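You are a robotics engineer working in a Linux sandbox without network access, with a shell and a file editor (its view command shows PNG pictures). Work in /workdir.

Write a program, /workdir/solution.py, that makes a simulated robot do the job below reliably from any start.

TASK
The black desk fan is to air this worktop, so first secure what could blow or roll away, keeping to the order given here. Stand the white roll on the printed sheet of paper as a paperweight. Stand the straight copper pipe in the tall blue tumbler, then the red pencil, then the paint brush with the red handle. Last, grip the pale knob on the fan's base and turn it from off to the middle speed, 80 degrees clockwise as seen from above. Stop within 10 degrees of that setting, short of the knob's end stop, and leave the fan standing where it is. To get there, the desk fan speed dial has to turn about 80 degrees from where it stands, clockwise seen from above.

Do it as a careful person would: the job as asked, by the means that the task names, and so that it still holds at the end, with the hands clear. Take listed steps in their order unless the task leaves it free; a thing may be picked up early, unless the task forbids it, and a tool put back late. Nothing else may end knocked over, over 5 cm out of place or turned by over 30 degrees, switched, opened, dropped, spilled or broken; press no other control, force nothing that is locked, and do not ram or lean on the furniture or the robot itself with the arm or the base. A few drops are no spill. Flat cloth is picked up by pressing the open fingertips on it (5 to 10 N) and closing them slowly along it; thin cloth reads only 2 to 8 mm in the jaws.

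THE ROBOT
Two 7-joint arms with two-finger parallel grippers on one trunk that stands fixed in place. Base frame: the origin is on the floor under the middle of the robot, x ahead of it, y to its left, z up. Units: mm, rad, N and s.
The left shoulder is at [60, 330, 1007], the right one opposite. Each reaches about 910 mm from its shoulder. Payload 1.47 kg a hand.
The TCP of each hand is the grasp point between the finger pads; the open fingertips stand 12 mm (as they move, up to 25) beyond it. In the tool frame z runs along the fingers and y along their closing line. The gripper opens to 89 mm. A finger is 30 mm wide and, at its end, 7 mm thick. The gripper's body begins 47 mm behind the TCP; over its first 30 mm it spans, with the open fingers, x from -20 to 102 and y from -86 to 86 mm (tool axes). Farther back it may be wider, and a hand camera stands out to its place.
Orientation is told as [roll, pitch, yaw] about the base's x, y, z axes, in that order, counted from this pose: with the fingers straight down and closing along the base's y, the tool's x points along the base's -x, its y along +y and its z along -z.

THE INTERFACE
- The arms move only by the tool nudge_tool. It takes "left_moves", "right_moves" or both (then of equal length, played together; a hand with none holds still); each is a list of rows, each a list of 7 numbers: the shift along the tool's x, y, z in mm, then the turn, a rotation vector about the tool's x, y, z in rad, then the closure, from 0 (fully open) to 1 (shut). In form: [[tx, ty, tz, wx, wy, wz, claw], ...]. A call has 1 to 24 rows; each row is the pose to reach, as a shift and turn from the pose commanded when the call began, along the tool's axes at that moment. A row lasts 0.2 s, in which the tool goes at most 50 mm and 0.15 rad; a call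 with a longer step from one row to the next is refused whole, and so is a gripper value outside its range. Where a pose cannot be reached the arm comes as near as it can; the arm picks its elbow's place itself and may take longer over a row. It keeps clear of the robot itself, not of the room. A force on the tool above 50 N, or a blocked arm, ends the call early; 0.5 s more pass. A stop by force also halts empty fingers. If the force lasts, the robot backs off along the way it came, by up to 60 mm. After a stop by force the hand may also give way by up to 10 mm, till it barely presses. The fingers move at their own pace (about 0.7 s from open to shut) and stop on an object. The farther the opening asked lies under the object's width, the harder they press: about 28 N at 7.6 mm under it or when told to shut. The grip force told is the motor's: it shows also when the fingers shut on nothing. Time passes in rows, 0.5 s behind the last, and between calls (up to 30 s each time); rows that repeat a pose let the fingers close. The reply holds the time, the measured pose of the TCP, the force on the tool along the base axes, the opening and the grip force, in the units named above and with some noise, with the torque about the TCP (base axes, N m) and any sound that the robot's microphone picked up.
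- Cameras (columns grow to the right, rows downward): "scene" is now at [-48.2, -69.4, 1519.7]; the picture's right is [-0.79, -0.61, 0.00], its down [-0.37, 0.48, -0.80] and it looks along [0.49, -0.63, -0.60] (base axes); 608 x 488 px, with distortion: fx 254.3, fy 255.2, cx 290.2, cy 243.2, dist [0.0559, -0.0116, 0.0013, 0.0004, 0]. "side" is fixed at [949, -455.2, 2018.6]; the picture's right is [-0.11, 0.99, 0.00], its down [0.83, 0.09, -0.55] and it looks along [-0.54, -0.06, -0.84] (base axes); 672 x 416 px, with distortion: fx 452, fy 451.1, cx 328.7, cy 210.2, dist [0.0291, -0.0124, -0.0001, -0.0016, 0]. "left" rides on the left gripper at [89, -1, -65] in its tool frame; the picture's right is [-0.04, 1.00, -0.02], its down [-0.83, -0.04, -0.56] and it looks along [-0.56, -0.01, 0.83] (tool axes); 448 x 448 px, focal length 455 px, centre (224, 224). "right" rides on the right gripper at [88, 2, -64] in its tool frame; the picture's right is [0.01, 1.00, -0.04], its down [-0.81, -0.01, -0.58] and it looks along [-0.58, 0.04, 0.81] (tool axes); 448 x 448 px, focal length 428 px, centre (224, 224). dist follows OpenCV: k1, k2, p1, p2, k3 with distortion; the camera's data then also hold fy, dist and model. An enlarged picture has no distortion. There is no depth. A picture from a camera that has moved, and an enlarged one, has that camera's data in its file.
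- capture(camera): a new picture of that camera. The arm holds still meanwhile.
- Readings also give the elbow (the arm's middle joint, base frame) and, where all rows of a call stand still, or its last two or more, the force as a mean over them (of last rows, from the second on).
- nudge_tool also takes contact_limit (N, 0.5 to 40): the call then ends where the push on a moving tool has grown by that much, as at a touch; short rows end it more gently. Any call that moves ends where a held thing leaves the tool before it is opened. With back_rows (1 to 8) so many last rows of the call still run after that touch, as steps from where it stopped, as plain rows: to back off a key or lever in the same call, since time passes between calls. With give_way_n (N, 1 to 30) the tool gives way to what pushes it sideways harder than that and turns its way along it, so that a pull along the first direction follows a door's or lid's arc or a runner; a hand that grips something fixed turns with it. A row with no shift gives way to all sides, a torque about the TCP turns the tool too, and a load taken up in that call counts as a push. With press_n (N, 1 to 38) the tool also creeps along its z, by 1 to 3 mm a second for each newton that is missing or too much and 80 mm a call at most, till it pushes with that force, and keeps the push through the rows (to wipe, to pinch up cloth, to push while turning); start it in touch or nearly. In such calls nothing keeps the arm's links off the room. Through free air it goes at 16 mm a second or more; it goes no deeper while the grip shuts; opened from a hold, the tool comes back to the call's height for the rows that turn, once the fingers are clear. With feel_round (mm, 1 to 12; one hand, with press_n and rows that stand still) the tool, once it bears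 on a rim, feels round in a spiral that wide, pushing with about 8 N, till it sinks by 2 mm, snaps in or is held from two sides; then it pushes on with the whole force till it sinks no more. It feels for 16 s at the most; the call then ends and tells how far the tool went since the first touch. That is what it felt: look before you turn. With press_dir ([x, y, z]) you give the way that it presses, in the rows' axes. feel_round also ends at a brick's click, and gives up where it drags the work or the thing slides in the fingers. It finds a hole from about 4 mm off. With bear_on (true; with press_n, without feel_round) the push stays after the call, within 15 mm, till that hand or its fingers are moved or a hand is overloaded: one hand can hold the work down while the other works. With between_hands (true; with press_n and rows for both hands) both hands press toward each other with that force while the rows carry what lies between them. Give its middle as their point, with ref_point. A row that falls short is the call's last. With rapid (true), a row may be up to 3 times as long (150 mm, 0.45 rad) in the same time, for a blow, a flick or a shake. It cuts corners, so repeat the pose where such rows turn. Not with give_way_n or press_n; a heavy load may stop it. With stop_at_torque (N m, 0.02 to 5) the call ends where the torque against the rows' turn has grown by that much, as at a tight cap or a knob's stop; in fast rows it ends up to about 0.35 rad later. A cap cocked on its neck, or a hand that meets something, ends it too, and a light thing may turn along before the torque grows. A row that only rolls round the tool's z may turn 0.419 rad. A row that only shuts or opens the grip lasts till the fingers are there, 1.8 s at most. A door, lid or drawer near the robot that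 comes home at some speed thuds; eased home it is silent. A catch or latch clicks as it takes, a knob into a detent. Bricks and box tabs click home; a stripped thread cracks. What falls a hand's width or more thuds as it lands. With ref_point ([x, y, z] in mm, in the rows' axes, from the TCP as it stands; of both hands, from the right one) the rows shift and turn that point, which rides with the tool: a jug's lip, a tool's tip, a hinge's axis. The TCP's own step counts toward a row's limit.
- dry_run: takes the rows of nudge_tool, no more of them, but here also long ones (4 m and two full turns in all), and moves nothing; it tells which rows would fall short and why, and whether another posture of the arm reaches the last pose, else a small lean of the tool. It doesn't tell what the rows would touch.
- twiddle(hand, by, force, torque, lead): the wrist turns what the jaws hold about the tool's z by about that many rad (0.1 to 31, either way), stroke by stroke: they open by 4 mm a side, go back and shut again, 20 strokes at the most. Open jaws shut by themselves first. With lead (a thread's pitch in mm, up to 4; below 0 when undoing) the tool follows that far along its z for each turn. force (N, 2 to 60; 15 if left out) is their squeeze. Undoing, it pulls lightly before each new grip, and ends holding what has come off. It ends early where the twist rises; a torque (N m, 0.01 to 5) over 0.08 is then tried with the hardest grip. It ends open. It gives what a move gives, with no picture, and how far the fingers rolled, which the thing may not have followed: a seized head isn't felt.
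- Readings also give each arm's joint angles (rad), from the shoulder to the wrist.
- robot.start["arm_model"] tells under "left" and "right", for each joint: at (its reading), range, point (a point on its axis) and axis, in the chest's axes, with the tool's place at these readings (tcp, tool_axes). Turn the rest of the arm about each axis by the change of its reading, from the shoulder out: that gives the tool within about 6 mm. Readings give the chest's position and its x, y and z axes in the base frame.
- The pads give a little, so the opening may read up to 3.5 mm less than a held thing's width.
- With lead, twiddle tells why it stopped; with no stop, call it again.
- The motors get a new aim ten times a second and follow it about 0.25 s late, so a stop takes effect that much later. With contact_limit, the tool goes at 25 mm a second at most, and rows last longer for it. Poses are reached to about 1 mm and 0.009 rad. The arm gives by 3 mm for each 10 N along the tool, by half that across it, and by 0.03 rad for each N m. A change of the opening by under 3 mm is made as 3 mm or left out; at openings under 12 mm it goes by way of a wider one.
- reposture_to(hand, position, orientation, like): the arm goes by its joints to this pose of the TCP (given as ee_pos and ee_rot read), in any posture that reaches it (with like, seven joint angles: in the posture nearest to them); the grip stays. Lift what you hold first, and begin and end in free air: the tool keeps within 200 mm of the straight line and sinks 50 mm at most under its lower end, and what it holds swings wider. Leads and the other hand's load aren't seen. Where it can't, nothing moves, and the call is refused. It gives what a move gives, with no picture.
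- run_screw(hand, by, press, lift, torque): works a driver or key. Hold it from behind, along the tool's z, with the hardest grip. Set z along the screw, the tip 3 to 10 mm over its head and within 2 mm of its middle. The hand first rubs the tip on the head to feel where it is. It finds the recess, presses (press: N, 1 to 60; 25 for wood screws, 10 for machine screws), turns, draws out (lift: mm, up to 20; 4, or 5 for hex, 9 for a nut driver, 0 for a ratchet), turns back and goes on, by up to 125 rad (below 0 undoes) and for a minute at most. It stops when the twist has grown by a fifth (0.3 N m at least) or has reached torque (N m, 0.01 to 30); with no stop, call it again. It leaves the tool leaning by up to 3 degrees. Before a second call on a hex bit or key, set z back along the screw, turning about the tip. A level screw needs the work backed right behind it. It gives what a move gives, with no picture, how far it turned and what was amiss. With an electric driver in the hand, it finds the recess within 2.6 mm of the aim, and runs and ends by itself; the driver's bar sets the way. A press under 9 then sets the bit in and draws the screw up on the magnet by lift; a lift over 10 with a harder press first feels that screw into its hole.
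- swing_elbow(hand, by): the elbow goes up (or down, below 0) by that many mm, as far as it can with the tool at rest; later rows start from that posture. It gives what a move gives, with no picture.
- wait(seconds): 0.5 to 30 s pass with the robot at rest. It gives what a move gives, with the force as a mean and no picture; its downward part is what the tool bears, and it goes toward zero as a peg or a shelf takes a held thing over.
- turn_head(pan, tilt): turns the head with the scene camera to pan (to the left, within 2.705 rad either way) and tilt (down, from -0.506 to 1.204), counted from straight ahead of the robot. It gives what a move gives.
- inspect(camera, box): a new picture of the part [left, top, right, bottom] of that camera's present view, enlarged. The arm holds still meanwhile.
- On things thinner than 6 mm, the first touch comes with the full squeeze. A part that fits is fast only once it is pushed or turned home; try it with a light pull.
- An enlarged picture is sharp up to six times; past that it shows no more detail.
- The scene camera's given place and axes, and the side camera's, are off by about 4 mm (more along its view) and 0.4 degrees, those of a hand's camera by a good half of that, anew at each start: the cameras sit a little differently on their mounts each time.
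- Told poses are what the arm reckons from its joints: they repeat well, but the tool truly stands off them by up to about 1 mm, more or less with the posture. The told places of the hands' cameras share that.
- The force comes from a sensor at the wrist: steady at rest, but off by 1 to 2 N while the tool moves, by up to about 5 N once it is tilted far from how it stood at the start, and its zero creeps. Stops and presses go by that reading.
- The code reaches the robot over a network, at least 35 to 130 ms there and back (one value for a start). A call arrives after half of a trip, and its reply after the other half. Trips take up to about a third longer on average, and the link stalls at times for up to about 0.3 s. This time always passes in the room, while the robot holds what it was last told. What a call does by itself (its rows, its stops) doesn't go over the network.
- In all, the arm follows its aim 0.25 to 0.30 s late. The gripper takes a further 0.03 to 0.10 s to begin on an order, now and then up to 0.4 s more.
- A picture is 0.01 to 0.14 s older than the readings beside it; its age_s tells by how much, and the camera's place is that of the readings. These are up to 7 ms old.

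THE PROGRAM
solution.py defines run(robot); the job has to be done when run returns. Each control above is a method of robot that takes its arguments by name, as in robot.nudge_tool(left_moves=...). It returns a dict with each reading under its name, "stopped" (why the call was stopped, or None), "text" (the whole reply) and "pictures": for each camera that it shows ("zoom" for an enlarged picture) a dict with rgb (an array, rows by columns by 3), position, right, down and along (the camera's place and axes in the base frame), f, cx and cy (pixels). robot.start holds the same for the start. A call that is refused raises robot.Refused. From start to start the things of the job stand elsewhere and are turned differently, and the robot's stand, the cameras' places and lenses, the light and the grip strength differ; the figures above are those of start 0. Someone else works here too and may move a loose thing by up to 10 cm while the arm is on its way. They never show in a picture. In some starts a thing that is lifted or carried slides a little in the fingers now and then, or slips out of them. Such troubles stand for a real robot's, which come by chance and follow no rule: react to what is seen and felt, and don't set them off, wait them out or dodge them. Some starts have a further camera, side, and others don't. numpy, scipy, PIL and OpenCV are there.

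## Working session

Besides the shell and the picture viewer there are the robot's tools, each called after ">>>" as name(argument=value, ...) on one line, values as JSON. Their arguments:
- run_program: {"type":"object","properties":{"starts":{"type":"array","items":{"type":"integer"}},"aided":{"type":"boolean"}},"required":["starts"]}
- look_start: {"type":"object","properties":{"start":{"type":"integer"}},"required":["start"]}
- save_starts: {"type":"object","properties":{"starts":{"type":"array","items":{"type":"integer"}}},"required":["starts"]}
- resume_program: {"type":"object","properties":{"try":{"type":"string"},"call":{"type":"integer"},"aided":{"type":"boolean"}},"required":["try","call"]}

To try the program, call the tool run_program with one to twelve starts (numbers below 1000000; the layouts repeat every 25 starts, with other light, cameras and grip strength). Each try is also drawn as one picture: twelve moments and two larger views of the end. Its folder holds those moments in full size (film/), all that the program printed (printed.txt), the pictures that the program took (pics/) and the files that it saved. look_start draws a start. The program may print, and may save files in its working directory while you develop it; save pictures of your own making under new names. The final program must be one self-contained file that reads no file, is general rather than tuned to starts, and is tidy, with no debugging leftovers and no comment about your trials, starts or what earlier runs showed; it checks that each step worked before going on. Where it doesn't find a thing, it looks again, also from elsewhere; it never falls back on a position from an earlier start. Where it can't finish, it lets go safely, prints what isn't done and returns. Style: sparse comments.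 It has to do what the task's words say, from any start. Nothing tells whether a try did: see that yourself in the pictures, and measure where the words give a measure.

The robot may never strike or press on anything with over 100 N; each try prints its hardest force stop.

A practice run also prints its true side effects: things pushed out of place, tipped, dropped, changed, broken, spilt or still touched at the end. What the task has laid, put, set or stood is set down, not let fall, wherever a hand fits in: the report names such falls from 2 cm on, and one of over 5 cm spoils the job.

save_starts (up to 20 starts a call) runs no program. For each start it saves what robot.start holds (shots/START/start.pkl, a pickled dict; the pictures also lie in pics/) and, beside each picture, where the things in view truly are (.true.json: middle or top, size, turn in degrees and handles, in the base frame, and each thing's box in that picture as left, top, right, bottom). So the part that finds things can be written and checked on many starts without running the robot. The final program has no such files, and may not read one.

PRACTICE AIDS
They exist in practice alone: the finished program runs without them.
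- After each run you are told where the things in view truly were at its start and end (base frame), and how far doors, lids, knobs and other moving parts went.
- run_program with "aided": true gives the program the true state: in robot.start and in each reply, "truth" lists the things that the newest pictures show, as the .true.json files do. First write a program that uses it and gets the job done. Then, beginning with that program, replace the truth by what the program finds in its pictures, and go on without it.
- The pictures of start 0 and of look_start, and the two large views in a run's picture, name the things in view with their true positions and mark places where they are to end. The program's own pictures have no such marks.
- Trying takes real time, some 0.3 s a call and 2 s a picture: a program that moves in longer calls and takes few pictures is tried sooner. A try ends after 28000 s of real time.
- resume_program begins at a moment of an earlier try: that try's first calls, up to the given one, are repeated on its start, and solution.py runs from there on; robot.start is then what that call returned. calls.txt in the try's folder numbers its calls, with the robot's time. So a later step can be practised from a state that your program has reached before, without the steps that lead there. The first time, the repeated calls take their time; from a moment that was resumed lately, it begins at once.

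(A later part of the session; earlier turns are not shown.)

>>> run_program(starts=[101,102,103,105,106,108,110,111,112,114,116,120], aided=true)

```text
start 101: the program ran to its end; ended at 200 s after 133 calls; force stops 0; side effects: none; picture: runs/010_start101/film.png
truly, at the start (base frame, mm): masking film roll middle [593.0, 777.0, 983.0], turned 106.0 degrees; delivery note middle [783.0, 496.0, 934.0], its own corners [[652.0, 522.0, 933.0], [715.0, 382.0, 933.0], [914.0, 471.0, 934.0], [851.0, 611.0, 933.0]], 100% lying open; copper pipe offcut middle [311.0, 577.0, 941.0], turned -156.0 degrees; tall tumbler middle [563.0, 253.0, 1027.0], turned -137.0 degrees; carpenters pencil middle [450.0, 435.0, 937.0], turned 83.0 degrees; paint brush middle [609.0, 646.0, 942.0], turned -136.0 degrees; desk fan speed dial middle [811.0, 71.0, 982.0], turned to 0.0 degrees (shut 0.0, open 120.0)
truly, at the end (base frame, mm): masking film roll middle [783.0, 497.0, 983.0], turned 60.0 degrees; delivery note middle [784.0, 497.0, 934.0], its own corners [[653.0, 522.0, 933.0], [716.0, 382.0, 933.0], [915.0, 471.0, 934.0], [852.0, 611.0, 933.0]], 100% lying open; copper pipe offcut middle [574.0, 239.0, 1000.0], turned -29.0 degrees; tall tumbler middle [562.0, 249.0, 1027.0], turned -133.0 degrees; carpenters pencil middle [552.0, 237.0, 998.0], turned 139.0 degrees; paint brush middle [565.0, 247.0, 1051.0], turned -74.0 degrees; desk fan speed dial middle [811.0, 71.0, 982.0], turned to 0.0 degrees (shut 0.0, open 120.0); desk fan vanes middle [824.0, 97.0, 1208.0], turned to 0.0 degrees (shut 0.0, open 180.0); desk fan middle [844.0, 136.0, 1140.0], turned -27.0 degrees
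truly, parts that move: desk fan speed dial turns from 0 (shut) to 120 (open) degrees: 0 at the start, 0 to 0 on the way, 0 at the end; desk fan vanes turns from 0 (shut) to 180 (open) degrees: 0 at the start, 0 to 0 on the way, 0 at the end; shallow glass cupboard door turns from 0 (shut) to 100 (open) degrees: 0 at the start, 0 to 0 on the way, 0 at the end
0.2 -0.1  0.4] gap 13.7 25.1 t 139.8 
   {'centre': [449.0, 436.0, 937.0], 'yaw': 83.0, 'tilt': 0, 'foot_top_z': [933.0, 941.0]}
   lifted [ 440.8  362.  1073.6] F [ 0.  -0.2 -0.2] gap 13.7 24.9 t 142.4 
   {'centre': [447.0, 413.0, 1047.0], 'yaw': 83.0, 'tilt': 0, 'foot_top_z': [1044.0, 1051.0]}
   carried [ 551.5  273.9 1260.5] F [-0.6 -0.5  1.4] gap 13.7 24.9 t 145.9 
   {'centre': [564.0, 252.0, 1209.0], 'yaw': 14.0, 'tilt': 90, 'foot_top_z': [1143.0, 1274.0]} {'centre': [563.0, 253.0, 1027.0], 'yaw': -137.0, 'tilt': 0, 'foot_top_z': [933.0, 1120.0]} {'centre': [784.0, 497.0, 934.0]}
   down [ 550.3  275.1 1179.1] F [-0.9 -0.2  2.4] gap 13.7 25.3 t 150.4 t: 150.4
   {'centre': [563.0, 253.0, 1127.0], 'yaw': 6.0, 'tilt': 90, 'foot_top_z': [1062.0, 1193.0]}
   heard thud
  after {'centre': [559.0, 249.0, 999.0], 'yaw': 102.0, 'tilt': 74, 'foot_top_z': [936.0, 1063.0]} {'centre': [563.0, 253.0, 1027.0], 'yaw': -137.0, 'tilt': 0, 'foot_top_z': [933.0, 1120.0]}
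brush left tilt 15.000000000000018 0.25881904510252074 up 2.9347261885133444 False {'centre': [609.0, 646.0, 942.0], 'yaw': -136.0, 'tilt': 0, 'foot_top_z': [933.0, 951.0]}
  glance {'centre': [609.0, 646.0, 942.0], 'yaw': -136.0, 'tilt': 0, 'foot_top_z': [933.0, 951.0]}
   above [576.  613.7 962.6] F [ 0.2 -0.3  0. ] gap 78.7 0.0 t 171.6 
   touch [576.4 614.9 954.1] F [-0.1  0.   0.8] gap 78.7 0.3 t 174.5 t: 174.5
   err 1.8903603940586367
   raised [576.1 612.8 960.3] F [-0.2 -0.1 -0.4] gap 78.7 0.1 t 175.3 
   closed [576.  613.6 960.6] F [ 0.1 -0.2 -0.3] gap 53.2 24.0 t 176.9 
   {'centre': [609.0, 647.0, 942.0], 'yaw': -136.0, 'tilt': 0, 'foot_top_z': [933.0, 951.0]}
   lifted [ 559.7  597.8 1070.9] F [-0.2 -0.3 -0.9] gap 53.2 24.8 t 179.5 
   {'centre': [593.0, 631.0, 1052.0], 'yaw': -136.0, 'tilt': 0, 'foot_top_z': [1043.0, 1061.0]}
   carried [ 555.   267.9 1304.4] F [-0.8  0.   0.5] gap 53.2 25.6 t 183.6 
   {'centre': [564.0, 253.0, 1256.0], 'yaw': -61.0, 'tilt': 90, 'foot_top_z': [1142.0, 1370.0]} {'centre': [563.0, 253.0, 1027.0], 'yaw': -137.0, 'tilt': 0, 'foot_top_z': [933.0, 1120.0]} {'centre': [784.0, 497.0, 934.0]}
   down [ 554.6  268.1 1145.9] F [-0.9 -0.1  0.5] gap 52.9 24.8 t 190.7 
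   {'centre': [563.0, 254.0, 1097.0], 'yaw': -80.0, 'tilt': 90, 'foot_top_z': [983.0, 1212.0]}
   heard None
  after {'centre': [565.0, 247.0, 1051.0], 'yaw': -74.0, 'tilt': 80, 'foot_top_z': [936.0, 1166.0]} {'centre': [562.0, 249.0, 1027.0], 'yaw': -133.0, 'tilt': 0, 'foot_top_z': [933.0, 1120.0]}

start 102: the program ran to its end; ended at 197 s after 134 calls; force stops 0; side effects: brush was dropped, not set down; picture: runs/010_start102/film.png
truly, at the start (base frame, mm): masking film roll middle [423.0, 774.0, 1000.0], turned -128.0 degrees; delivery note middle [734.0, 540.0, 950.0], its own corners [[600.0, 560.0, 950.0], [670.0, 420.0, 950.0], [869.0, 520.0, 950.0], [798.0, 660.0, 950.0]], 100% lying open; copper pipe offcut middle [477.0, 468.0, 957.0], turned -21.0 degrees; tall tumbler middle [300.0, 536.0, 1045.0], turned -173.0 degrees; carpenters pencil middle [573.0, 563.0, 953.0], turned 38.0 degrees; paint brush middle [534.0, 752.0, 958.0], turned 36.0 degrees; desk fan speed dial middle [769.0, 140.0, 1000.0], turned to 0.0 degrees (shut 0.0, open 120.0)
truly, at the end (base frame, mm): masking film roll middle [733.0, 541.0, 1001.0], turned 151.0 degrees; delivery note middle [734.0, 540.0, 950.0], its own corners [[600.0, 560.0, 950.0], [670.0, 420.0, 950.0], [869.0, 520.0, 950.0], [798.0, 660.0, 950.0]], 100% lying open; copper pipe offcut middle [309.0, 547.0, 1017.0], turned 46.0 degrees; tall tumbler middle [300.0, 536.0, 1045.0], turned -172.0 degrees; carpenters pencil middle [294.0, 529.0, 1014.0], turned 144.0 degrees; paint brush middle [542.0, 621.0, 958.0], turned 0.0 degrees; desk fan speed dial middle [769.0, 140.0, 1000.0], turned to 0.0 degrees (shut 0.0, open 120.0); drink shaker lid middle [273.0, 798.0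, 1163.0], turned 169.0 degrees; drink shaker middle [273.0, 798.0, 1040.0], turned 169.0 degrees
truly, parts that move: desk fan speed dial turns from 0 (shut) to 120 (open) degrees: 0 at the start, 0 to 0 on the way, 0 at the end; desk fan vanes turns from 0 (shut) to 180 (open) degrees: 0 at the start, 0 to 0 on the way, 0 at the end; shallow glass cupboard door turns from 0 (shut) to 100 (open) degrees: 0 at the start, 0 to 0 on the way, 0 at the end
953.0], 'yaw': 38.0, 'tilt': 0, 'foot_top_z': [950.0, 957.0]}
   lifted [ 514.3  516.2 1089.4] F [-0.8 -0.4 -0.7] gap 13.7 26.0 t 141.5 
   {'centre': [554.0, 548.0, 1063.0], 'yaw': 38.0, 'tilt': 1, 'foot_top_z': [1059.0, 1067.0]}
   carried [ 312.6  515.  1282.3] F [-1.7  0.7 -3.2] gap 13.7 26.1 t 145.9 
   {'centre': [299.0, 537.0, 1231.0], 'yaw': -72.0, 'tilt': 89, 'foot_top_z': [1164.0, 1298.0]} {'centre': [300.0, 536.0, 1045.0], 'yaw': -173.0, 'tilt': 0, 'foot_top_z': [950.0, 1140.0]} {'centre': [734.0, 540.0, 950.0]}
   down [ 311.5  515.2 1198.4] F [-1.8  0.6 -2. ] gap 13.7 25.8 t 150.4 t: 150.4
   {'centre': [298.0, 538.0, 1147.0], 'yaw': -108.0, 'tilt': 90, 'foot_top_z': [1081.0, 1214.0]}
   heard None
  after {'centre': [294.0, 523.0, 1017.0], 'yaw': 129.0, 'tilt': 73, 'foot_top_z': [952.0, 1083.0]} {'centre': [300.0, 536.0, 1045.0], 'yaw': -173.0, 'tilt': 0, 'foot_top_z': [950.0, 1140.0]}
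brush left tilt 15.000000000000018 -0.25881904510252074 up 3.0255418517115946 False {'centre': [534.0, 752.0, 958.0], 'yaw': 36.0, 'tilt': 0, 'foot_top_z': [950.0, 967.0]}
  glance {'centre': [534.0, 752.0, 958.0], 'yaw': 36.0, 'tilt': 0, 'foot_top_z': [950.0, 967.0]}
   above [567.9 776.4 979.6] F [-0.7 -0.8 -0.4] gap 79.6 0.0 t 173.6 
   touch [568.1 776.5 969.7] F [-0.6 -0.5  0.3] gap 79.6 0.6 t 176.8 t: 176.8
   err 0.7810567779449507
   raised [567.1 777.3 977. ] F [-0.5 -0.2 -0.7] gap 79.6 0.1 t 177.7 
   closed [567.8 776.6 977. ] F [-0.8  0.  -0.7] gap 54.4 26.1 t 179.3 
   {'centre': [534.0, 752.0, 959.0], 'yaw': 37.0, 'tilt': 1, 'foot_top_z': [949.0, 968.0]}
   lifted [ 548.7  763.3 1087. ] F [-0.5  0.  -1.3] gap 54.4 25.8 t 181.9 
   {'centre': [515.0, 739.0, 1069.0], 'yaw': 37.0, 'tilt': 1, 'foot_top_z': [1059.0, 1079.0]}
   reposture_to was refused: it found no way there; nothing moved
   carried [ 349.4  620.5 1351.9] F [-2.1  5.4 -1.2] gap 54.4 25.9 t 185.4 
   {'centre': [344.0, 608.0, 1309.0], 'yaw': 13.0, 'tilt': 69, 'foot_top_z': [1195.0, 1423.0]} {'centre': [300.0, 536.0, 1045.0], 'yaw': -173.0, 'tilt': 0, 'foot_top_z': [950.0, 1140.0]} {'centre': [734.0, 540.0, 950.0]}
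   down [ 330.7  596.5 1294. ] F [-2.6  5.8 -0.6] gap 54.0 25.8 t 189.3 t: 189.3
   {'centre': [330.0, 585.0, 1251.0], 'yaw': 9.0, 'tilt': 75, 'foot_top_z': [1133.0, 1368.0]}
   heard thud
  after {'centre': [542.0, 621.0, 958.0], 'yaw': 0.0, 'tilt': 179, 'foot_top_z': [947.0, 968.0]} {'centre': [300.0, 536.0, 1045.0], 'yaw': -172.0, 'tilt': 0, 'foot_top_z': [950.0, 1140.0]}

start 103: the program ran to its end; ended at 205 s after 135 calls; force stops 0; side effects: blue tumbler tipped; blue tumbler was pushed out of place; blue tumbler was dropped, not set down; picture: runs/010_start103/film.png
truly, at the start (base frame, mm): masking film roll middle [827.0, 254.0, 907.0], turned 51.0 degrees; delivery note middle [808.0, -92.0, 860.0], its own corners [[734.0, 6.0, 860.0], [690.0, -129.0, 860.0], [883.0, -191.0, 860.0], [926.0, -55.0, 860.0]], 100% lying open; copper pipe offcut middle [570.0, 186.0, 867.0], turned 5.0 degrees; tall tumbler middle [537.0, 96.0, 946.0], turned -163.0 degrees; carpenters pencil middle [488.0, -63.0, 863.0], turned 150.0 degrees; paint brush middle [780.0, 118.0, 868.0], turned -178.0 degrees; desk fan speed dial middle [567.0, -385.0, 905.0], turned to 0.0 degrees (shut 0.0, open 120.0); desk fan vanes middle [594.0, -381.0, 1115.0], turned to 0.0 degrees (shut 0.0, open 180.0); drink shaker lid middle [677.0, 337.0, 1048.0], turned 147.0 degrees; desk fan middle [634.0, -374.0, 1052.0], turned -81.0 degrees
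truly, at the end (base frame, mm): masking film roll middle [809.0, -92.0, 907.0], turned -31.0 degrees; delivery note middle [808.0, -92.0, 860.0], its own corners [[733.0, 6.0, 860.0], [691.0, -130.0, 860.0], [883.0, -190.0, 860.0], [926.0, -55.0, 860.0]], 100% lying open; copper pipe offcut middle [152.0, 241.0, 5.0], turned -178.0 degrees; tall tumbler middle [211.0, 242.0, 30.0], turned -88.0 degrees; carpenters pencil middle [121.0, 230.0, 6.0], turned 2.0 degrees; paint brush middle [593.0, 196.0, 868.0], turned 60.0 degrees; desk fan speed dial middle [567.0, -385.0, 905.0], turned to 0.0 degrees (shut 0.0, open 120.0); drink shaker lid middle [677.0, 337.0, 1048.0], turned 147.0 degrees; drink shaker middle [677.0, 337.0, 939.0], turned 147.0 degrees; desk fan vanes middle [594.0, -381.0, 1115.0], turned to 0.0 degrees (shut 0.0, open 180.0)
truly, parts that move: desk fan speed dial turns from 0 (shut) to 120 (open) degrees: 0 at the start, 0 to 0 on the way, 0 at the end; desk fan vanes turns from 0 (shut) to 180 (open) degrees: 0 at the start, 0 to 0 on the way, 0 at the end; outer curved door turns from 0 (shut) to 80 (open) degrees: 0 at the start, 0 to 0 on the way, 0 at the end; shallow glass cupboard door turns from 0 (shut) to 100 (open) degrees: 0 at the start, 0 to 0 on the way, 0 at the end
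2.5 27.2 t 141.2 
   {'centre': [488.0, -63.0, 864.0], 'yaw': 150.0, 'tilt': 0, 'foot_top_z': [860.0, 867.0]}
   lifted [528.1 -85.3 999.9] F [ 0.2 -0.3 -0.2] gap 12.5 27.6 t 144.5 
   {'centre': [488.0, -62.0, 977.0], 'yaw': 150.0, 'tilt': 0, 'foot_top_z': [974.0, 981.0]}
   carried [ 526.4   78.2 1164.6] F [ 0.2 -0.4  0. ] gap 12.5 28.2 t 149.2 
   {'centre': [538.0, 99.0, 1116.0], 'yaw': 68.0, 'tilt': 91, 'foot_top_z': [1056.0, 1177.0]} {'centre': [537.0, 96.0, 946.0], 'yaw': -163.0, 'tilt': 0, 'foot_top_z': [860.0, 1033.0]} {'centre': [808.0, -92.0, 860.0]}
   down [ 526.1   77.2 1053.2] F [-0.1 -0.3  0.2] gap 12.5 27.6 t 154.4 
   {'centre': [538.0, 98.0, 1005.0], 'yaw': 61.0, 'tilt': 91, 'foot_top_z': [945.0, 1066.0]}
   heard None
  after {'centre': [529.0, 84.0, 923.0], 'yaw': 50.0, 'tilt': 103, 'foot_top_z': [863.0, 983.0]} {'centre': [537.0, 96.0, 946.0], 'yaw': -163.0, 'tilt': 0, 'foot_top_z': [860.0, 1033.0]}
brush left tilt 15.000000000000018 0.25881904510252074 up 2.705070147823691 False {'centre': [780.0, 118.0, 868.0], 'yaw': -178.0, 'tilt': 0, 'foot_top_z': [860.0, 876.0]}
  glance {'centre': [780.0, 118.0, 868.0], 'yaw': -178.0, 'tilt': 0, 'foot_top_z': [860.0, 876.0]}
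   above [737.3 116.7 890.1] F [0.2 0.  0.1] gap 74.9 0.0 t 176.6 
   touch [737.5 116.5 880.5] F [-0.2 -0.5  0.6] gap 75.2 0.2 t 179.9 t: 179.9
   err 0.12923118627625296
   raised [736.5 116.5 886. ] F [ 0.1 -0.3 -0.1] gap 74.9 0.0 t 180.7 
   closed [736.6 116.3 886.3] F [ 0.1 -0.4  0.2] gap 48.6 27.5 t 182.3 
   {'centre': [781.0, 118.0, 868.0], 'yaw': -177.0, 'tilt': 0, 'foot_top_z': [860.0, 876.0]}
   lifted [713.7 115.4 998.4] F [-0.4  0.1 -0.9] gap 48.6 28.0 t 184.8 
   {'centre': [758.0, 117.0, 980.0], 'yaw': -178.0, 'tilt': 0, 'foot_top_z': [972.0, 988.0]}
   reposture_to was refused: it found no way there; nothing moved
   carried [713.7 115.4 998.4] F [-0.4  0.1 -0.9] gap 48.6 28.0 t 184.8 
   {'centre': [758.0, 117.0, 980.0], 'yaw': -178.0, 'tilt': 0, 'foot_top_z': [972.0, 988.0]} {'centre': [537.0, 96.0, 946.0], 'yaw': -163.0, 'tilt': 0, 'foot_top_z': [860.0, 1033.0]} {'centre': [808.0, -92.0, 860.0]}
   down [ 527.7   81.4 1058.3] F [-0.2 -0.3 -0.2] gap 48.6 27.9 t 194.4 
   {'centre': [537.0, 97.0, 1014.0], 'yaw': 125.0, 'tilt': 90, 'foot_top_z': [909.0, 1120.0]}
   heard thud
  after {'centre': [593.0, 196.0, 868.0], 'yaw': 60.0, 'tilt': 0, 'foot_top_z': [860.0, 876.0]} {'centre': [211.0, 242.0, 30.0], 'yaw': -88.0, 'tilt': 90, 'foot_top_z': [-12.0, 72.0]}

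start 105: the program ran to its end; ended at 110 s after 79 calls; force stops 0; side effects: offcut pipe is still touched; picture: runs/010_start105/film.png
truly, at the start (base frame, mm): masking film roll middle [710.0, 886.0, 922.0], turned 78.0 degrees; delivery note middle [766.0, 554.0, 875.0], its own corners [[686.0, 649.0, 875.0], [650.0, 511.0, 875.0], [845.0, 459.0, 875.0], [882.0, 597.0, 875.0]], 100% lying open; copper pipe offcut middle [535.0, 650.0, 882.0], turned -68.0 degrees; tall tumbler middle [543.0, 513.0, 962.0], turned -176.0 degrees; carpenters pencil middle [442.0, 690.0, 878.0], turned 129.0 degrees; paint brush middle [728.0, 763.0, 883.0], turned -175.0 degrees; desk fan speed dial middle [563.0, 217.0, 921.0], turned to 0.0 degrees (shut 0.0, open 120.0); desk fan vanes middle [585.0, 234.0, 1130.0], turned to 0.0 degrees (shut 0.0, open 180.0); desk fan middle [617.0, 258.0, 1067.0], turned -52.0 degrees
truly, at the end (base frame, mm): masking film roll middle [766.0, 553.0, 922.0], turned -5.0 degrees; delivery note middle [766.0, 554.0, 875.0], its own corners [[686.0, 649.0, 875.0], [650.0, 511.0, 875.0], [845.0, 459.0, 875.0], [882.0, 597.0, 875.0]], 100% lying open; copper pipe offcut middle [538.0, 641.0, 998.0], turned -45.0 degrees; tall tumbler middle [543.0, 513.0, 962.0], turned -176.0 degrees; carpenters pencil middle [442.0, 690.0, 878.0], turned 129.0 degrees; paint brush middle [728.0, 763.0, 883.0], turned -175.0 degrees; desk fan speed dial middle [563.0, 217.0, 921.0], turned to 0.0 degrees (shut 0.0, open 120.0); drink shaker lid middle [612.0, 1007.0, 1056.0], turned 178.0 degrees; drink shaker middle [612.0, 1007.0, 951.0], turned 178.0 degrees; desk fan middle [617.0, 258.0, 1067.0], turned -52.0 degrees
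truly, parts that move: desk fan speed dial turns from 0 (shut) to 120 (open) degrees: 0 at the start, 0 to 0 on the way, 0 at the end; desk fan vanes turns from 0 (shut) to 180 (open) degrees: 0 at the start, 0 to 0 on the way, 0 at the end; shallow glass cupboard door turns from 0 (shut) to 100 (open) degrees: 19.2 at the start, 19.2 to 19.2 on the way, 19.2 at the end
 0.5566703992264193 up 1.423887983103141 False {'centre': [710.0, 886.0, 922.0], 'yaw': 78.0, 'tilt': 0, 'foot_top_z': [875.0, 968.0]}
  glance {'centre': [710.0, 886.0, 922.0], 'yaw': 78.0, 'tilt': 0, 'foot_top_z': [875.0, 968.0]}
   closed [709.1 884.6 946.4] F [2.8 0.4 3.7] gap 69.4 27.7 t 73.9 
   {'centre': [711.0, 886.0, 922.0], 'yaw': 78.0, 'tilt': 0, 'foot_top_z': [875.0, 968.0]}
   lifted [ 669.9  841.7 1039.3] F [2.3 0.  0.7] gap 69.4 27.5 t 76.6 
   {'centre': [672.0, 843.0, 1015.0], 'yaw': 78.0, 'tilt': 0, 'foot_top_z': [968.0, 1062.0]}
   carried [ 752.9  561.5 1031.7] F [ 1.3 -0.6  0.3] gap 68.7 27.6 t 79.7 
   {'centre': [755.0, 559.0, 1006.0], 'yaw': -4.0, 'tilt': 0, 'foot_top_z': [959.0, 1053.0]} {'centre': [543.0, 513.0, 962.0], 'yaw': -176.0, 'tilt': 0, 'foot_top_z': [875.0, 1048.0]} {'centre': [766.0, 554.0, 875.0]}
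   down [764.2 555.2 947.7] F [ 1.2 -1.   2.4] gap 68.7 27.6 t 84.2 t: 84.2
   {'centre': [767.0, 553.0, 922.0], 'yaw': -4.0, 'tilt': 0, 'foot_top_z': [875.0, 969.0]}
   heard None
  after {'centre': [766.0, 553.0, 922.0], 'yaw': -5.0, 'tilt': 0, 'foot_top_z': [875.0, 969.0]} {'centre': [543.0, 513.0, 962.0], 'yaw': -176.0, 'tilt': 0, 'foot_top_z': [875.0, 1048.0]}
pipe left tilt 15.000000000000018 0.25881904510252074 up 4.445250571394109 False {'centre': [535.0, 650.0, 882.0], 'yaw': -68.0, 'tilt': 0, 'foot_top_z': [875.0, 889.0]}
  glance {'centre': [535.0, 650.0, 882.0], 'yaw': -68.0, 'tilt': 0, 'foot_top_z': [875.0, 889.0]}
   above [517.  693.9 907.6] F [-0.2 -0.2  0.4] gap 39.4 0.0 t 99.5 
   touch [517.1 694.4 902.3] F [-0.5 -0.4  1.2] gap 39.4 0.4 t 101.9 t: 101.9
   err 0.2846188547269709
   raised [517.2 692.7 904.5] F [-0.2 -0.2  0.5] gap 39.4 0.1 t 102.6 
   closed [517.2 692.6 904.4] F [-0.3 -0.2  0.4] gap 11.6 27.9 t 104.0 
   {'centre': [535.0, 650.0, 882.0], 'yaw': -68.0, 'tilt': 0, 'foot_top_z': [875.0, 889.0]}
   lifted [ 509.3  715.7 1014. ] F [-0.3 -0.2 -0.3] gap 11.6 28.2 t 106.5 
   {'centre': [527.0, 673.0, 992.0], 'yaw': -68.0, 'tilt': 0, 'foot_top_z': [985.0, 999.0]}
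   reposture_to was refused: it found no way there; nothing moved
   carried [ 509.3  715.7 1014. ] F [-0.3 -0.2 -0.3] gap 11.6 28.2 t 106.5 
   {'centre': [527.0, 673.0, 992.0], 'yaw': -68.0, 'tilt': 0, 'foot_top_z': [985.0, 999.0]} {'centre': [543.0, 513.0, 962.0], 'yaw': -176.0, 'tilt': 0, 'foot_top_z': [875.0, 1048.0]} {'centre': [766.0, 554.0, 875.0]}
TROUBLE nudge_tool was refused: row 1 steps farther than a row can; nothing moved

start 106: the program ran to its end; ended at 209 s after 150 calls; force stops 0; side effects: brush on the floor; picture: runs/010_start106/film.png
truly, at the start (base frame, mm): masking film roll middle [692.0, -634.0, 970.0], turned -61.0 degrees; delivery note middle [447.0, -887.0, 922.0], its own corners [[481.0, -759.0, 922.0], [338.0, -813.0, 922.0], [413.0, -1015.0, 922.0], [556.0, -962.0, 922.0]], 100% lying open; copper pipe offcut middle [397.0, -577.0, 929.0], turned -53.0 degrees; tall tumbler middle [260.0, -686.0, 1015.0], turned 4.0 degrees; carpenters pencil middle [428.0, -453.0, 926.0], turned 7.0 degrees; paint brush middle [604.0, -694.0, 931.0], turned -43.0 degrees; desk fan speed dial middle [96.0, -872.0, 971.0], turned to 0.0 degrees (shut 0.0, open 120.0); desk fan vanes middle [94.0, -902.0, 1195.0], turned to 0.0 degrees (shut 0.0, open 180.0); desk fan middle [92.0, -944.0, 1127.0], turned 177.0 degrees
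truly, at the end (base frame, mm): masking film roll middle [446.0, -888.0, 971.0], turned -94.0 degrees; delivery note middle [447.0, -887.0, 922.0], its own corners [[480.0, -759.0, 922.0], [337.0, -813.0, 922.0], [413.0, -1015.0, 922.0], [556.0, -962.0, 922.0]], 100% lying open; copper pipe offcut middle [263.0, -700.0, 988.0], turned -73.0 degrees; tall tumbler middle [260.0, -686.0, 1015.0], turned 4.0 degrees; carpenters pencil middle [279.0, -690.0, 990.0], turned 95.0 degrees; paint brush middle [72.0, -433.0, 3.0], turned 76.0 degrees; desk fan speed dial middle [96.0, -872.0, 971.0], turned to 0.0 degrees (shut 0.0, open 120.0); desk fan vanes middle [94.0, -902.0, 1195.0], turned to 0.0 degrees (shut 0.0, open 180.0); desk fan middle [92.0, -944.0, 1127.0], turned 177.0 degrees; drink shaker lid middle [655.0, -469.0, 1125.0], turned 141.0 degrees
truly, parts that move: desk fan speed dial turns from 0 (shut) to 120 (open) degrees: 0 at the start, 0 to 0 on the way, 0 at the end; desk fan vanes turns from 0 (shut) to 180 (open) degrees: 0 at the start, 0 to 0 on the way, 0 at the end
6.0], 'yaw': -11.0, 'tilt': 0, 'foot_top_z': [922.0, 929.0]}
   lifted [ 333.2 -436.3 1062.4] F [0.2 0.2 0.2] gap 13.3 27.1 t 157.4 
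   {'centre': [383.0, -446.0, 1033.0], 'yaw': -11.0, 'tilt': 4, 'foot_top_z': [1025.0, 1041.0]}
   carried [ 264.1 -662.5 1246.6] F [0.8 0.2 1.9] gap 13.3 27.6 t 161.4 
   {'centre': [259.0, -691.0, 1197.0], 'yaw': -102.0, 'tilt': 94, 'foot_top_z': [1132.0, 1262.0]} {'centre': [260.0, -686.0, 1015.0], 'yaw': 4.0, 'tilt': 0, 'foot_top_z': [922.0, 1107.0]} {'centre': [447.0, -887.0, 922.0]}
   down [ 264.9 -661.7 1164.4] F [ 0.4 -0.1  1.5] gap 13.3 27.8 t 165.9 t: 165.9
   {'centre': [259.0, -701.0, 1116.0], 'yaw': -98.0, 'tilt': 104, 'foot_top_z': [1053.0, 1180.0]}
   heard thud
  after {'centre': [279.0, -690.0, 990.0], 'yaw': 95.0, 'tilt': 79, 'foot_top_z': [925.0, 1054.0]} {'centre': [260.0, -686.0, 1015.0], 'yaw': 4.0, 'tilt': 0, 'foot_top_z': [922.0, 1107.0]}
brush right tilt 15.000000000000018 -0.25881904510252074 up 2.8647733720033264 False {'centre': [604.0, -694.0, 931.0], 'yaw': -43.0, 'tilt': 0, 'foot_top_z': [922.0, 939.0]}
  glance {'centre': [604.0, -694.0, 931.0], 'yaw': -43.0, 'tilt': 0, 'foot_top_z': [922.0, 939.0]}
   above [ 633.8 -721.9  953.1] F [0.1 0.  0.4] gap 78.7 0.0 t 184.7 
   touch [ 634.3 -721.8  941.4] F [0.1 0.  1.6] gap 79.0 0.9 t 188.0 t: 188.0
   err 0.19036039405859118
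   raised [ 633.5 -721.   948.3] F [0.2 0.  0.3] gap 78.7 0.0 t 188.8 
   closed [ 633.5 -721.   948.3] F [0.3 0.1 0.4] gap 52.4 27.5 t 190.4 
   {'centre': [604.0, -693.0, 931.0], 'yaw': -43.0, 'tilt': 1, 'foot_top_z': [922.0, 940.0]}
   lifted [ 616.1 -706.1 1058.3] F [0.  0.2 0. ] gap 52.4 27.6 t 193.2 
   {'centre': [586.0, -678.0, 1041.0], 'yaw': -43.0, 'tilt': 1, 'foot_top_z': [1032.0, 1050.0]}
   reposture_to was refused: it found no way there; nothing moved
   carried [ 262.9 -673.6 1350.6] F [ 0.3  0.4 -0.6] gap 52.4 27.9 t 197.7 
   {'centre': [262.0, -672.0, 1306.0], 'yaw': -149.0, 'tilt': 67, 'foot_top_z': [1198.0, 1414.0]} {'centre': [260.0, -686.0, 1015.0], 'yaw': 4.0, 'tilt': 0, 'foot_top_z': [922.0, 1107.0]} {'centre': [447.0, -887.0, 922.0]}
   down [ 268.2 -676.8 1260.9] F [ 0.   0.2 -0.2] gap 52.4 28.0 t 202.5 t: 202.5
   {'centre': [263.0, -678.0, 1218.0], 'yaw': -151.0, 'tilt': 74, 'foot_top_z': [1106.0, 1330.0]}
   heard thud
  after {'centre': [72.0, -433.0, 3.0], 'yaw': 76.0, 'tilt': 0, 'foot_top_z': [-5.0, 12.0]} {'centre': [260.0, -686.0, 1015.0], 'yaw': 4.0, 'tilt': 0, 'foot_top_z': [922.0, 1107.0]}

start 108: the program ran to its end; ended at 176 s after 116 calls; force stops 0; side effects: brush was dropped, not set down; picture: runs/010_start108/film.png
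truly, at the start (base frame, mm): masking film roll middle [768.0, 848.0, 944.0], turned -151.0 degrees; delivery note middle [778.0, 519.0, 897.0], its own corners [[697.0, 619.0, 897.0], [657.0, 476.0, 897.0], [859.0, 419.0, 897.0], [899.0, 561.0, 897.0]], 100% lying open; copper pipe offcut middle [674.0, 634.0, 904.0], turned 11.0 degrees; tall tumbler middle [540.0, 832.0, 987.0], turned -95.0 degrees; carpenters pencil middle [477.0, 877.0, 900.0], turned 87.0 degrees; paint brush middle [740.0, 739.0, 905.0], turned -176.0 degrees; desk fan speed dial middle [539.0, 193.0, 944.0], turned to 0.0 degrees (shut 0.0, open 120.0); desk fan vanes middle [565.0, 204.0, 1162.0], turned to 0.0 degrees (shut 0.0, open 180.0); desk fan middle [604.0, 220.0, 1096.0], turned -68.0 degrees
truly, at the end (base frame, mm): masking film roll middle [778.0, 519.0, 944.0], turned 149.0 degrees; delivery note middle [779.0, 519.0, 897.0], its own corners [[699.0, 619.0, 897.0], [657.0, 477.0, 897.0], [859.0, 418.0, 897.0], [900.0, 560.0, 897.0]], 100% lying open; copper pipe offcut middle [529.0, 832.0, 960.0], turned -75.0 degrees; tall tumbler middle [540.0, 832.0, 987.0], turned -95.0 degrees; carpenters pencil middle [477.0, 877.0, 900.0], turned 87.0 degrees; paint brush middle [544.0, 828.0, 1010.0], turned -152.0 degrees; desk fan speed dial middle [539.0, 193.0, 944.0], turned to 0.0 degrees (shut 0.0, open 120.0); drink shaker lid middle [566.0, 984.0, 1093.0], turned 138.0 degrees; drink shaker middle [566.0, 984.0, 979.0], turned 138.0 degrees
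truly, parts that move: desk fan speed dial turns from 0 (shut) to 120 (open) degrees: 0 at the start, 0 to 0 on the way, 0 at the end; desk fan vanes turns from 0 (shut) to 180 (open) degrees: 0 at the start, 0 to 0 on the way, 0 at the end
ed [ 602.4  619.8 1036.5] F [ 0.1  0.1 -0.6] gap 12.0 27.9 t 101.8 
   {'centre': [651.0, 630.0, 1014.0], 'yaw': 11.0, 'tilt': 1, 'foot_top_z': [1007.0, 1022.0]}
   carried [ 536.5  811.2 1210.6] F [-0.1 -1.5 -0.2] gap 12.0 28.4 t 105.9 
   {'centre': [540.0, 833.0, 1161.0], 'yaw': -60.0, 'tilt': 90, 'foot_top_z': [1101.0, 1221.0]} {'centre': [540.0, 832.0, 987.0], 'yaw': -95.0, 'tilt': 0, 'foot_top_z': [897.0, 1077.0]} {'centre': [779.0, 519.0, 897.0]}
   down [ 536.2  811.4 1093.5] F [-0.1 -1.8 -0.1] gap 12.0 27.6 t 111.4 
   {'centre': [539.0, 833.0, 1043.0], 'yaw': -128.0, 'tilt': 90, 'foot_top_z': [983.0, 1104.0]}
   heard None
  after {'centre': [527.0, 829.0, 960.0], 'yaw': -60.0, 'tilt': 87, 'foot_top_z': [901.0, 1020.0]} {'centre': [540.0, 832.0, 987.0], 'yaw': -95.0, 'tilt': 0, 'foot_top_z': [897.0, 1077.0]}
TROUBLE no arm can take the pencil to its place
TROUBLE no arm can take the pencil to its place
TROUBLE no arm can take the pencil to its place
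brush left tilt 29.999999999999993 0.49999999999999994 up 2.879242580919709 False {'centre': [740.0, 739.0, 905.0], 'yaw': -176.0, 'tilt': 0, 'foot_top_z': [897.0, 913.0]}
  glance {'centre': [740.0, 739.0, 905.0], 'yaw': -176.0, 'tilt': 0, 'foot_top_z': [897.0, 913.0]}
   above [693.8 734.8 929.4] F [ 0.2  0.1 -0.2] gap 76.8 0.1 t 149.3 
   touch [693.4 736.  919. ] F [0.3 0.2 0.5] gap 76.8 0.1 t 152.5 t: 152.5
   err 0.225576112223961
   raised [694.1 735.5 924.8] F [ 0.3  0.2 -0.5] gap 76.8 0.1 t 153.5 
   closed [693.8 736.2 925.5] F [ 0.7  0.2 -0.7] gap 51.1 28.1 t 155.1 
   {'centre': [740.0, 739.0, 905.0], 'yaw': -176.0, 'tilt': 0, 'foot_top_z': [897.0, 913.0]}
   lifted [ 649.   731.8 1026.5] F [ 0.5  0.3 -1.4] gap 51.1 27.8 t 157.6 
   {'centre': [695.0, 735.0, 1006.0], 'yaw': -176.0, 'tilt': 1, 'foot_top_z': [997.0, 1015.0]}
   carried [ 537.3  813.4 1257.4] F [ 0.3 -1.8 -0.8] gap 51.1 27.4 t 161.6 
   {'centre': [540.0, 837.0, 1209.0], 'yaw': -96.0, 'tilt': 94, 'foot_top_z': [1099.0, 1320.0]} {'centre': [540.0, 832.0, 987.0], 'yaw': -95.0, 'tilt': 0, 'foot_top_z': [897.0, 1077.0]} {'centre': [779.0, 519.0, 897.0]}
   down [ 536.4  813.5 1165.2] F [ 0.4 -1.3  1.2] gap 50.7 27.0 t 166.5 t: 166.5
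   {'centre': [540.0, 837.0, 1112.0], 'yaw': -101.0, 'tilt': 93, 'foot_top_z': [1001.0, 1222.0]}
   heard thud
  after {'centre': [544.0, 828.0, 1010.0], 'yaw': -152.0, 'tilt': 95, 'foot_top_z': [898.0, 1123.0]} {'centre': [540.0, 832.0, 987.0], 'yaw': -95.0, 'tilt': 0, 'foot_top_z': [897.0, 1077.0]}

start 110: the program ran to its end; ended at 193 s after 131 calls; force stops 0; side effects: delivery note was pushed out of place; brush was dropped, not set down; picture: runs/010_start110/film.png
truly, at the start (base frame, mm): masking film roll middle [507.0, 798.0, 992.0], turned -46.0 degrees; delivery note middle [713.0, 507.0, 944.0], its own corners [[582.0, 541.0, 943.0], [637.0, 395.0, 943.0], [844.0, 473.0, 944.0], [789.0, 619.0, 943.0]], 100% lying open; copper pipe offcut middle [285.0, 579.0, 951.0], turned 61.0 degrees; tall tumbler middle [440.0, 396.0, 1038.0], turned 162.0 degrees; carpenters pencil middle [284.0, 446.0, 947.0], turned 141.0 degrees; paint brush middle [546.0, 669.0, 952.0], turned -139.0 degrees; desk fan speed dial middle [701.0, 107.0, 993.0], turned to 0.0 degrees (shut 0.0, open 120.0)
truly, at the end (base frame, mm): masking film roll middle [721.0, 515.0, 992.0], turned -121.0 degrees; delivery note middle [736.0, 440.0, 944.0], its own corners [[604.0, 469.0, 943.0], [664.0, 325.0, 943.0], [869.0, 410.0, 944.0], [809.0, 554.0, 943.0]], 100% lying open; copper pipe offcut middle [455.0, 404.0, 1011.0], turned -72.0 degrees; tall tumbler middle [437.0, 392.0, 1038.0], turned 170.0 degrees; carpenters pencil middle [436.0, 407.0, 1013.0], turned 80.0 degrees; paint brush middle [436.0, 391.0, 1062.0], turned 29.0 degrees; desk fan speed dial middle [701.0, 107.0, 993.0], turned to 0.0 degrees (shut 0.0, open 120.0);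 desk fan vanes middle [728.0, 121.0, 1223.0], turned to 0.0 degrees (shut 0.0, open 180.0); drink shaker lid middle [323.0, 759.0, 1141.0], turned 136.0 degrees; desk fan middle [767.0, 141.0, 1154.0], turned -63.0 degrees
truly, parts that move: desk fan speed dial turns from 0 (shut) to 120 (open) degrees: 0 at the start, 0 to 0 on the way, 0 at the end; desk fan vanes turns from 0 (shut) to 180 (open) degrees: 0 at the start, 0 to 0 on the way, 0 at the end
 951.0]}
   lifted [ 225.9  491.4 1083. ] F [-0.1 -0.1 -0.6] gap 13.7 27.9 t 135.4 
   {'centre': [265.0, 458.0, 1058.0], 'yaw': 140.0, 'tilt': 0, 'foot_top_z': [1054.0, 1062.0]}
   carried [ 428.4  374.1 1275.3] F [0.7 0.6 0.4] gap 13.7 28.5 t 138.7 
   {'centre': [442.0, 399.0, 1225.0], 'yaw': -119.0, 'tilt': 93, 'foot_top_z': [1158.0, 1292.0]} {'centre': [440.0, 396.0, 1038.0], 'yaw': 162.0, 'tilt': 0, 'foot_top_z': [943.0, 1133.0]} {'centre': [736.0, 440.0, 944.0]}
   down [ 426.4  375.5 1150.4] F [0.8 0.7 0.9] gap 13.7 28.5 t 144.4 
   {'centre': [440.0, 400.0, 1100.0], 'yaw': -113.0, 'tilt': 93, 'foot_top_z': [1034.0, 1167.0]}
   heard thud
  after {'centre': [440.0, 399.0, 1014.0], 'yaw': 61.0, 'tilt': 89, 'foot_top_z': [947.0, 1080.0]} {'centre': [440.0, 396.0, 1038.0], 'yaw': 162.0, 'tilt': 0, 'foot_top_z': [943.0, 1133.0]}
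brush left tilt 0.0 0.0 down 2.852138552750036 False {'centre': [546.0, 669.0, 952.0], 'yaw': -139.0, 'tilt': 0, 'foot_top_z': [943.0, 961.0]}
  glance {'centre': [546.0, 669.0, 952.0], 'yaw': -139.0, 'tilt': 0, 'foot_top_z': [943.0, 961.0]}
   above [512.8 640.7 970.1] F [-0.3  0.2 -0.2] gap 79.7 0.0 t 166.7 
   touch [512.9 640.5 958.3] F [-0.1 -0.3  0.7] gap 79.7 0.0 t 170.0 t: 170.0
   err -0.23325707655897077
   raised [512.2 640.  965.6] F [-0.3  0.  -0.4] gap 79.7 0.1 t 170.8 
   closed [512.4 639.7 965.4] F [-0.3 -0.4 -0.4] gap 53.5 28.3 t 172.5 
   {'centre': [547.0, 669.0, 952.0], 'yaw': -139.0, 'tilt': 1, 'foot_top_z': [943.0, 961.0]}
   lifted [ 512.7  640.5 1079.3] F [-0.1 -0.1 -1.4] gap 53.5 27.8 t 175.0 
   {'centre': [547.0, 669.0, 1066.0], 'yaw': -139.0, 'tilt': 1, 'foot_top_z': [1056.0, 1076.0]}
solution.py:582: UserWarning: Gimbal lock detected. Setting third angle to zero since it is not possible to uniquely determine all angles.
  self.travel(goal)
   carried [ 442.   383.7 1318. ] F [0.  1.6 0.2] gap 53.5 27.8 t 179.9 
   {'centre': [439.0, 396.0, 1269.0], 'yaw': 98.0, 'tilt': 90, 'foot_top_z': [1153.0, 1385.0]} {'centre': [440.0, 396.0, 1038.0], 'yaw': 162.0, 'tilt': 0, 'foot_top_z': [943.0, 1133.0]} {'centre': [736.0, 440.0, 944.0]}
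   down [ 441.8  383.4 1244.9] F [0.1 1.4 3. ] gap 53.5 26.8 t 183.9 t: 183.9
   {'centre': [439.0, 397.0, 1196.0], 'yaw': -61.0, 'tilt': 90, 'foot_top_z': [1080.0, 1312.0]}
   heard None
  after {'centre': [436.0, 391.0, 1062.0], 'yaw': 29.0, 'tilt': 76, 'foot_top_z': [947.0, 1177.0]} {'centre': [437.0, 392.0, 1038.0], 'yaw': 170.0, 'tilt': 0, 'foot_top_z': [943.0, 1133.0]}

start 111: the program ran to its end; ended at 193 s after 126 calls; force stops 0; side effects: brush is still touched; picture: runs/010_start111/film.png
truly, at the start (base frame, mm): masking film roll middle [814.0, 394.0, 969.0], turned 17.0 degrees; delivery note middle [807.0, 38.0, 922.0], its own corners [[725.0, 141.0, 921.0], [683.0, -5.0, 921.0], [890.0, -64.0, 922.0], [932.0, 82.0, 921.0]], 100% lying open; copper pipe offcut middle [512.0, 296.0, 929.0], turned 49.0 degrees; tall tumbler middle [489.0, 6.0, 1014.0], turned 34.0 degrees; carpenters pencil middle [484.0, 100.0, 925.0], turned 4.0 degrees; paint brush middle [813.0, 277.0, 930.0], turned -168.0 degrees; desk fan speed dial middle [574.0, -238.0, 970.0], turned to 0.0 degrees (shut 0.0, open 120.0); desk fan vanes middle [600.0, -253.0, 1193.0], turned to 0.0 degrees (shut 0.0, open 180.0)
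truly, at the end (base frame, mm): masking film roll middle [807.0, 37.0, 970.0], turned -30.0 degrees; delivery note middle [807.0, 38.0, 921.0], its own corners [[725.0, 141.0, 921.0], [683.0, -5.0, 921.0], [890.0, -65.0, 922.0], [932.0, 81.0, 921.0]], 100% lying open; copper pipe offcut middle [492.0, -8.0, 987.0], turned 100.0 degrees; tall tumbler middle [489.0, 6.0, 1014.0], turned 34.0 degrees; carpenters pencil middle [480.0, 8.0, 984.0], turned 69.0 degrees; paint brush middle [712.0, 208.0, 1042.0], turned -159.0 degrees; desk fan speed dial middle [574.0, -238.0, 970.0], turned to 0.0 degrees (shut 0.0, open 120.0); drink shaker lid middle [672.0, 539.0, 1115.0], turned 176.0 degrees; drink shaker middle [672.0, 539.0, 1003.0], turned 176.0 degrees; grey cable offcut middle [1008.0, 166.0, 924.0]; thin flex offcut middle [1020.0, 184.0, 924.0]; loose door hinge middle [969.0, -27.0, 931.0], turned 114.0 degrees; copper elbow middle [1009.0, 417.0, 930.0], turned -139.0 degrees; tinted safety glasses middle [855.0, 524.0, 937.0], turned 145.0 degrees; loose door hinge middle [1079.0, 93.0, 931.0], turned -96.0 degrees
truly, parts that move: desk fan speed dial turns from 0 (shut) to 120 (open) degrees: 0 at the start, 0 to 0 on the way, 0 at the end; desk fan vanes turns from 0 (shut) to 180 (open) degrees: 0 at the start, 0 to 0 on the way, 0 at the end; shallow glass cupboard door turns from 0 (shut) to 100 (open) degrees: 0 at the start, 0 to 0 on the way, 0 at the end
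[-0.3  0.1 -0.1] gap 38.7 0.1 t 137.8 
   touch [434.8  96.6 948.6] F [-0.2  0.4  0.7] gap 38.7 0.0 t 139.7 t: 139.7
   err 0.5187052895804007
   raised [434.6  96.4 950.9] F [-0.2  0.2  0.1] gap 38.7 0.1 t 140.5 
   closed [434.6  96.4 950.9] F [-0.2  0.3 -0.1] gap 13.3 27.9 t 142.2 
   {'centre': [484.0, 100.0, 925.0], 'yaw': 4.0, 'tilt': 0, 'foot_top_z': [921.0, 928.0]}
   lifted [ 411.2   95.6 1060.6] F [ 0.1  0.1 -0.2] gap 13.3 28.1 t 144.8 
   {'centre': [461.0, 99.0, 1035.0], 'yaw': 4.0, 'tilt': 0, 'foot_top_z': [1031.0, 1038.0]}
   carried [ 485.1   29.6 1244.6] F [-0.3 -0.3 -0.2] gap 13.3 28.5 t 148.6 
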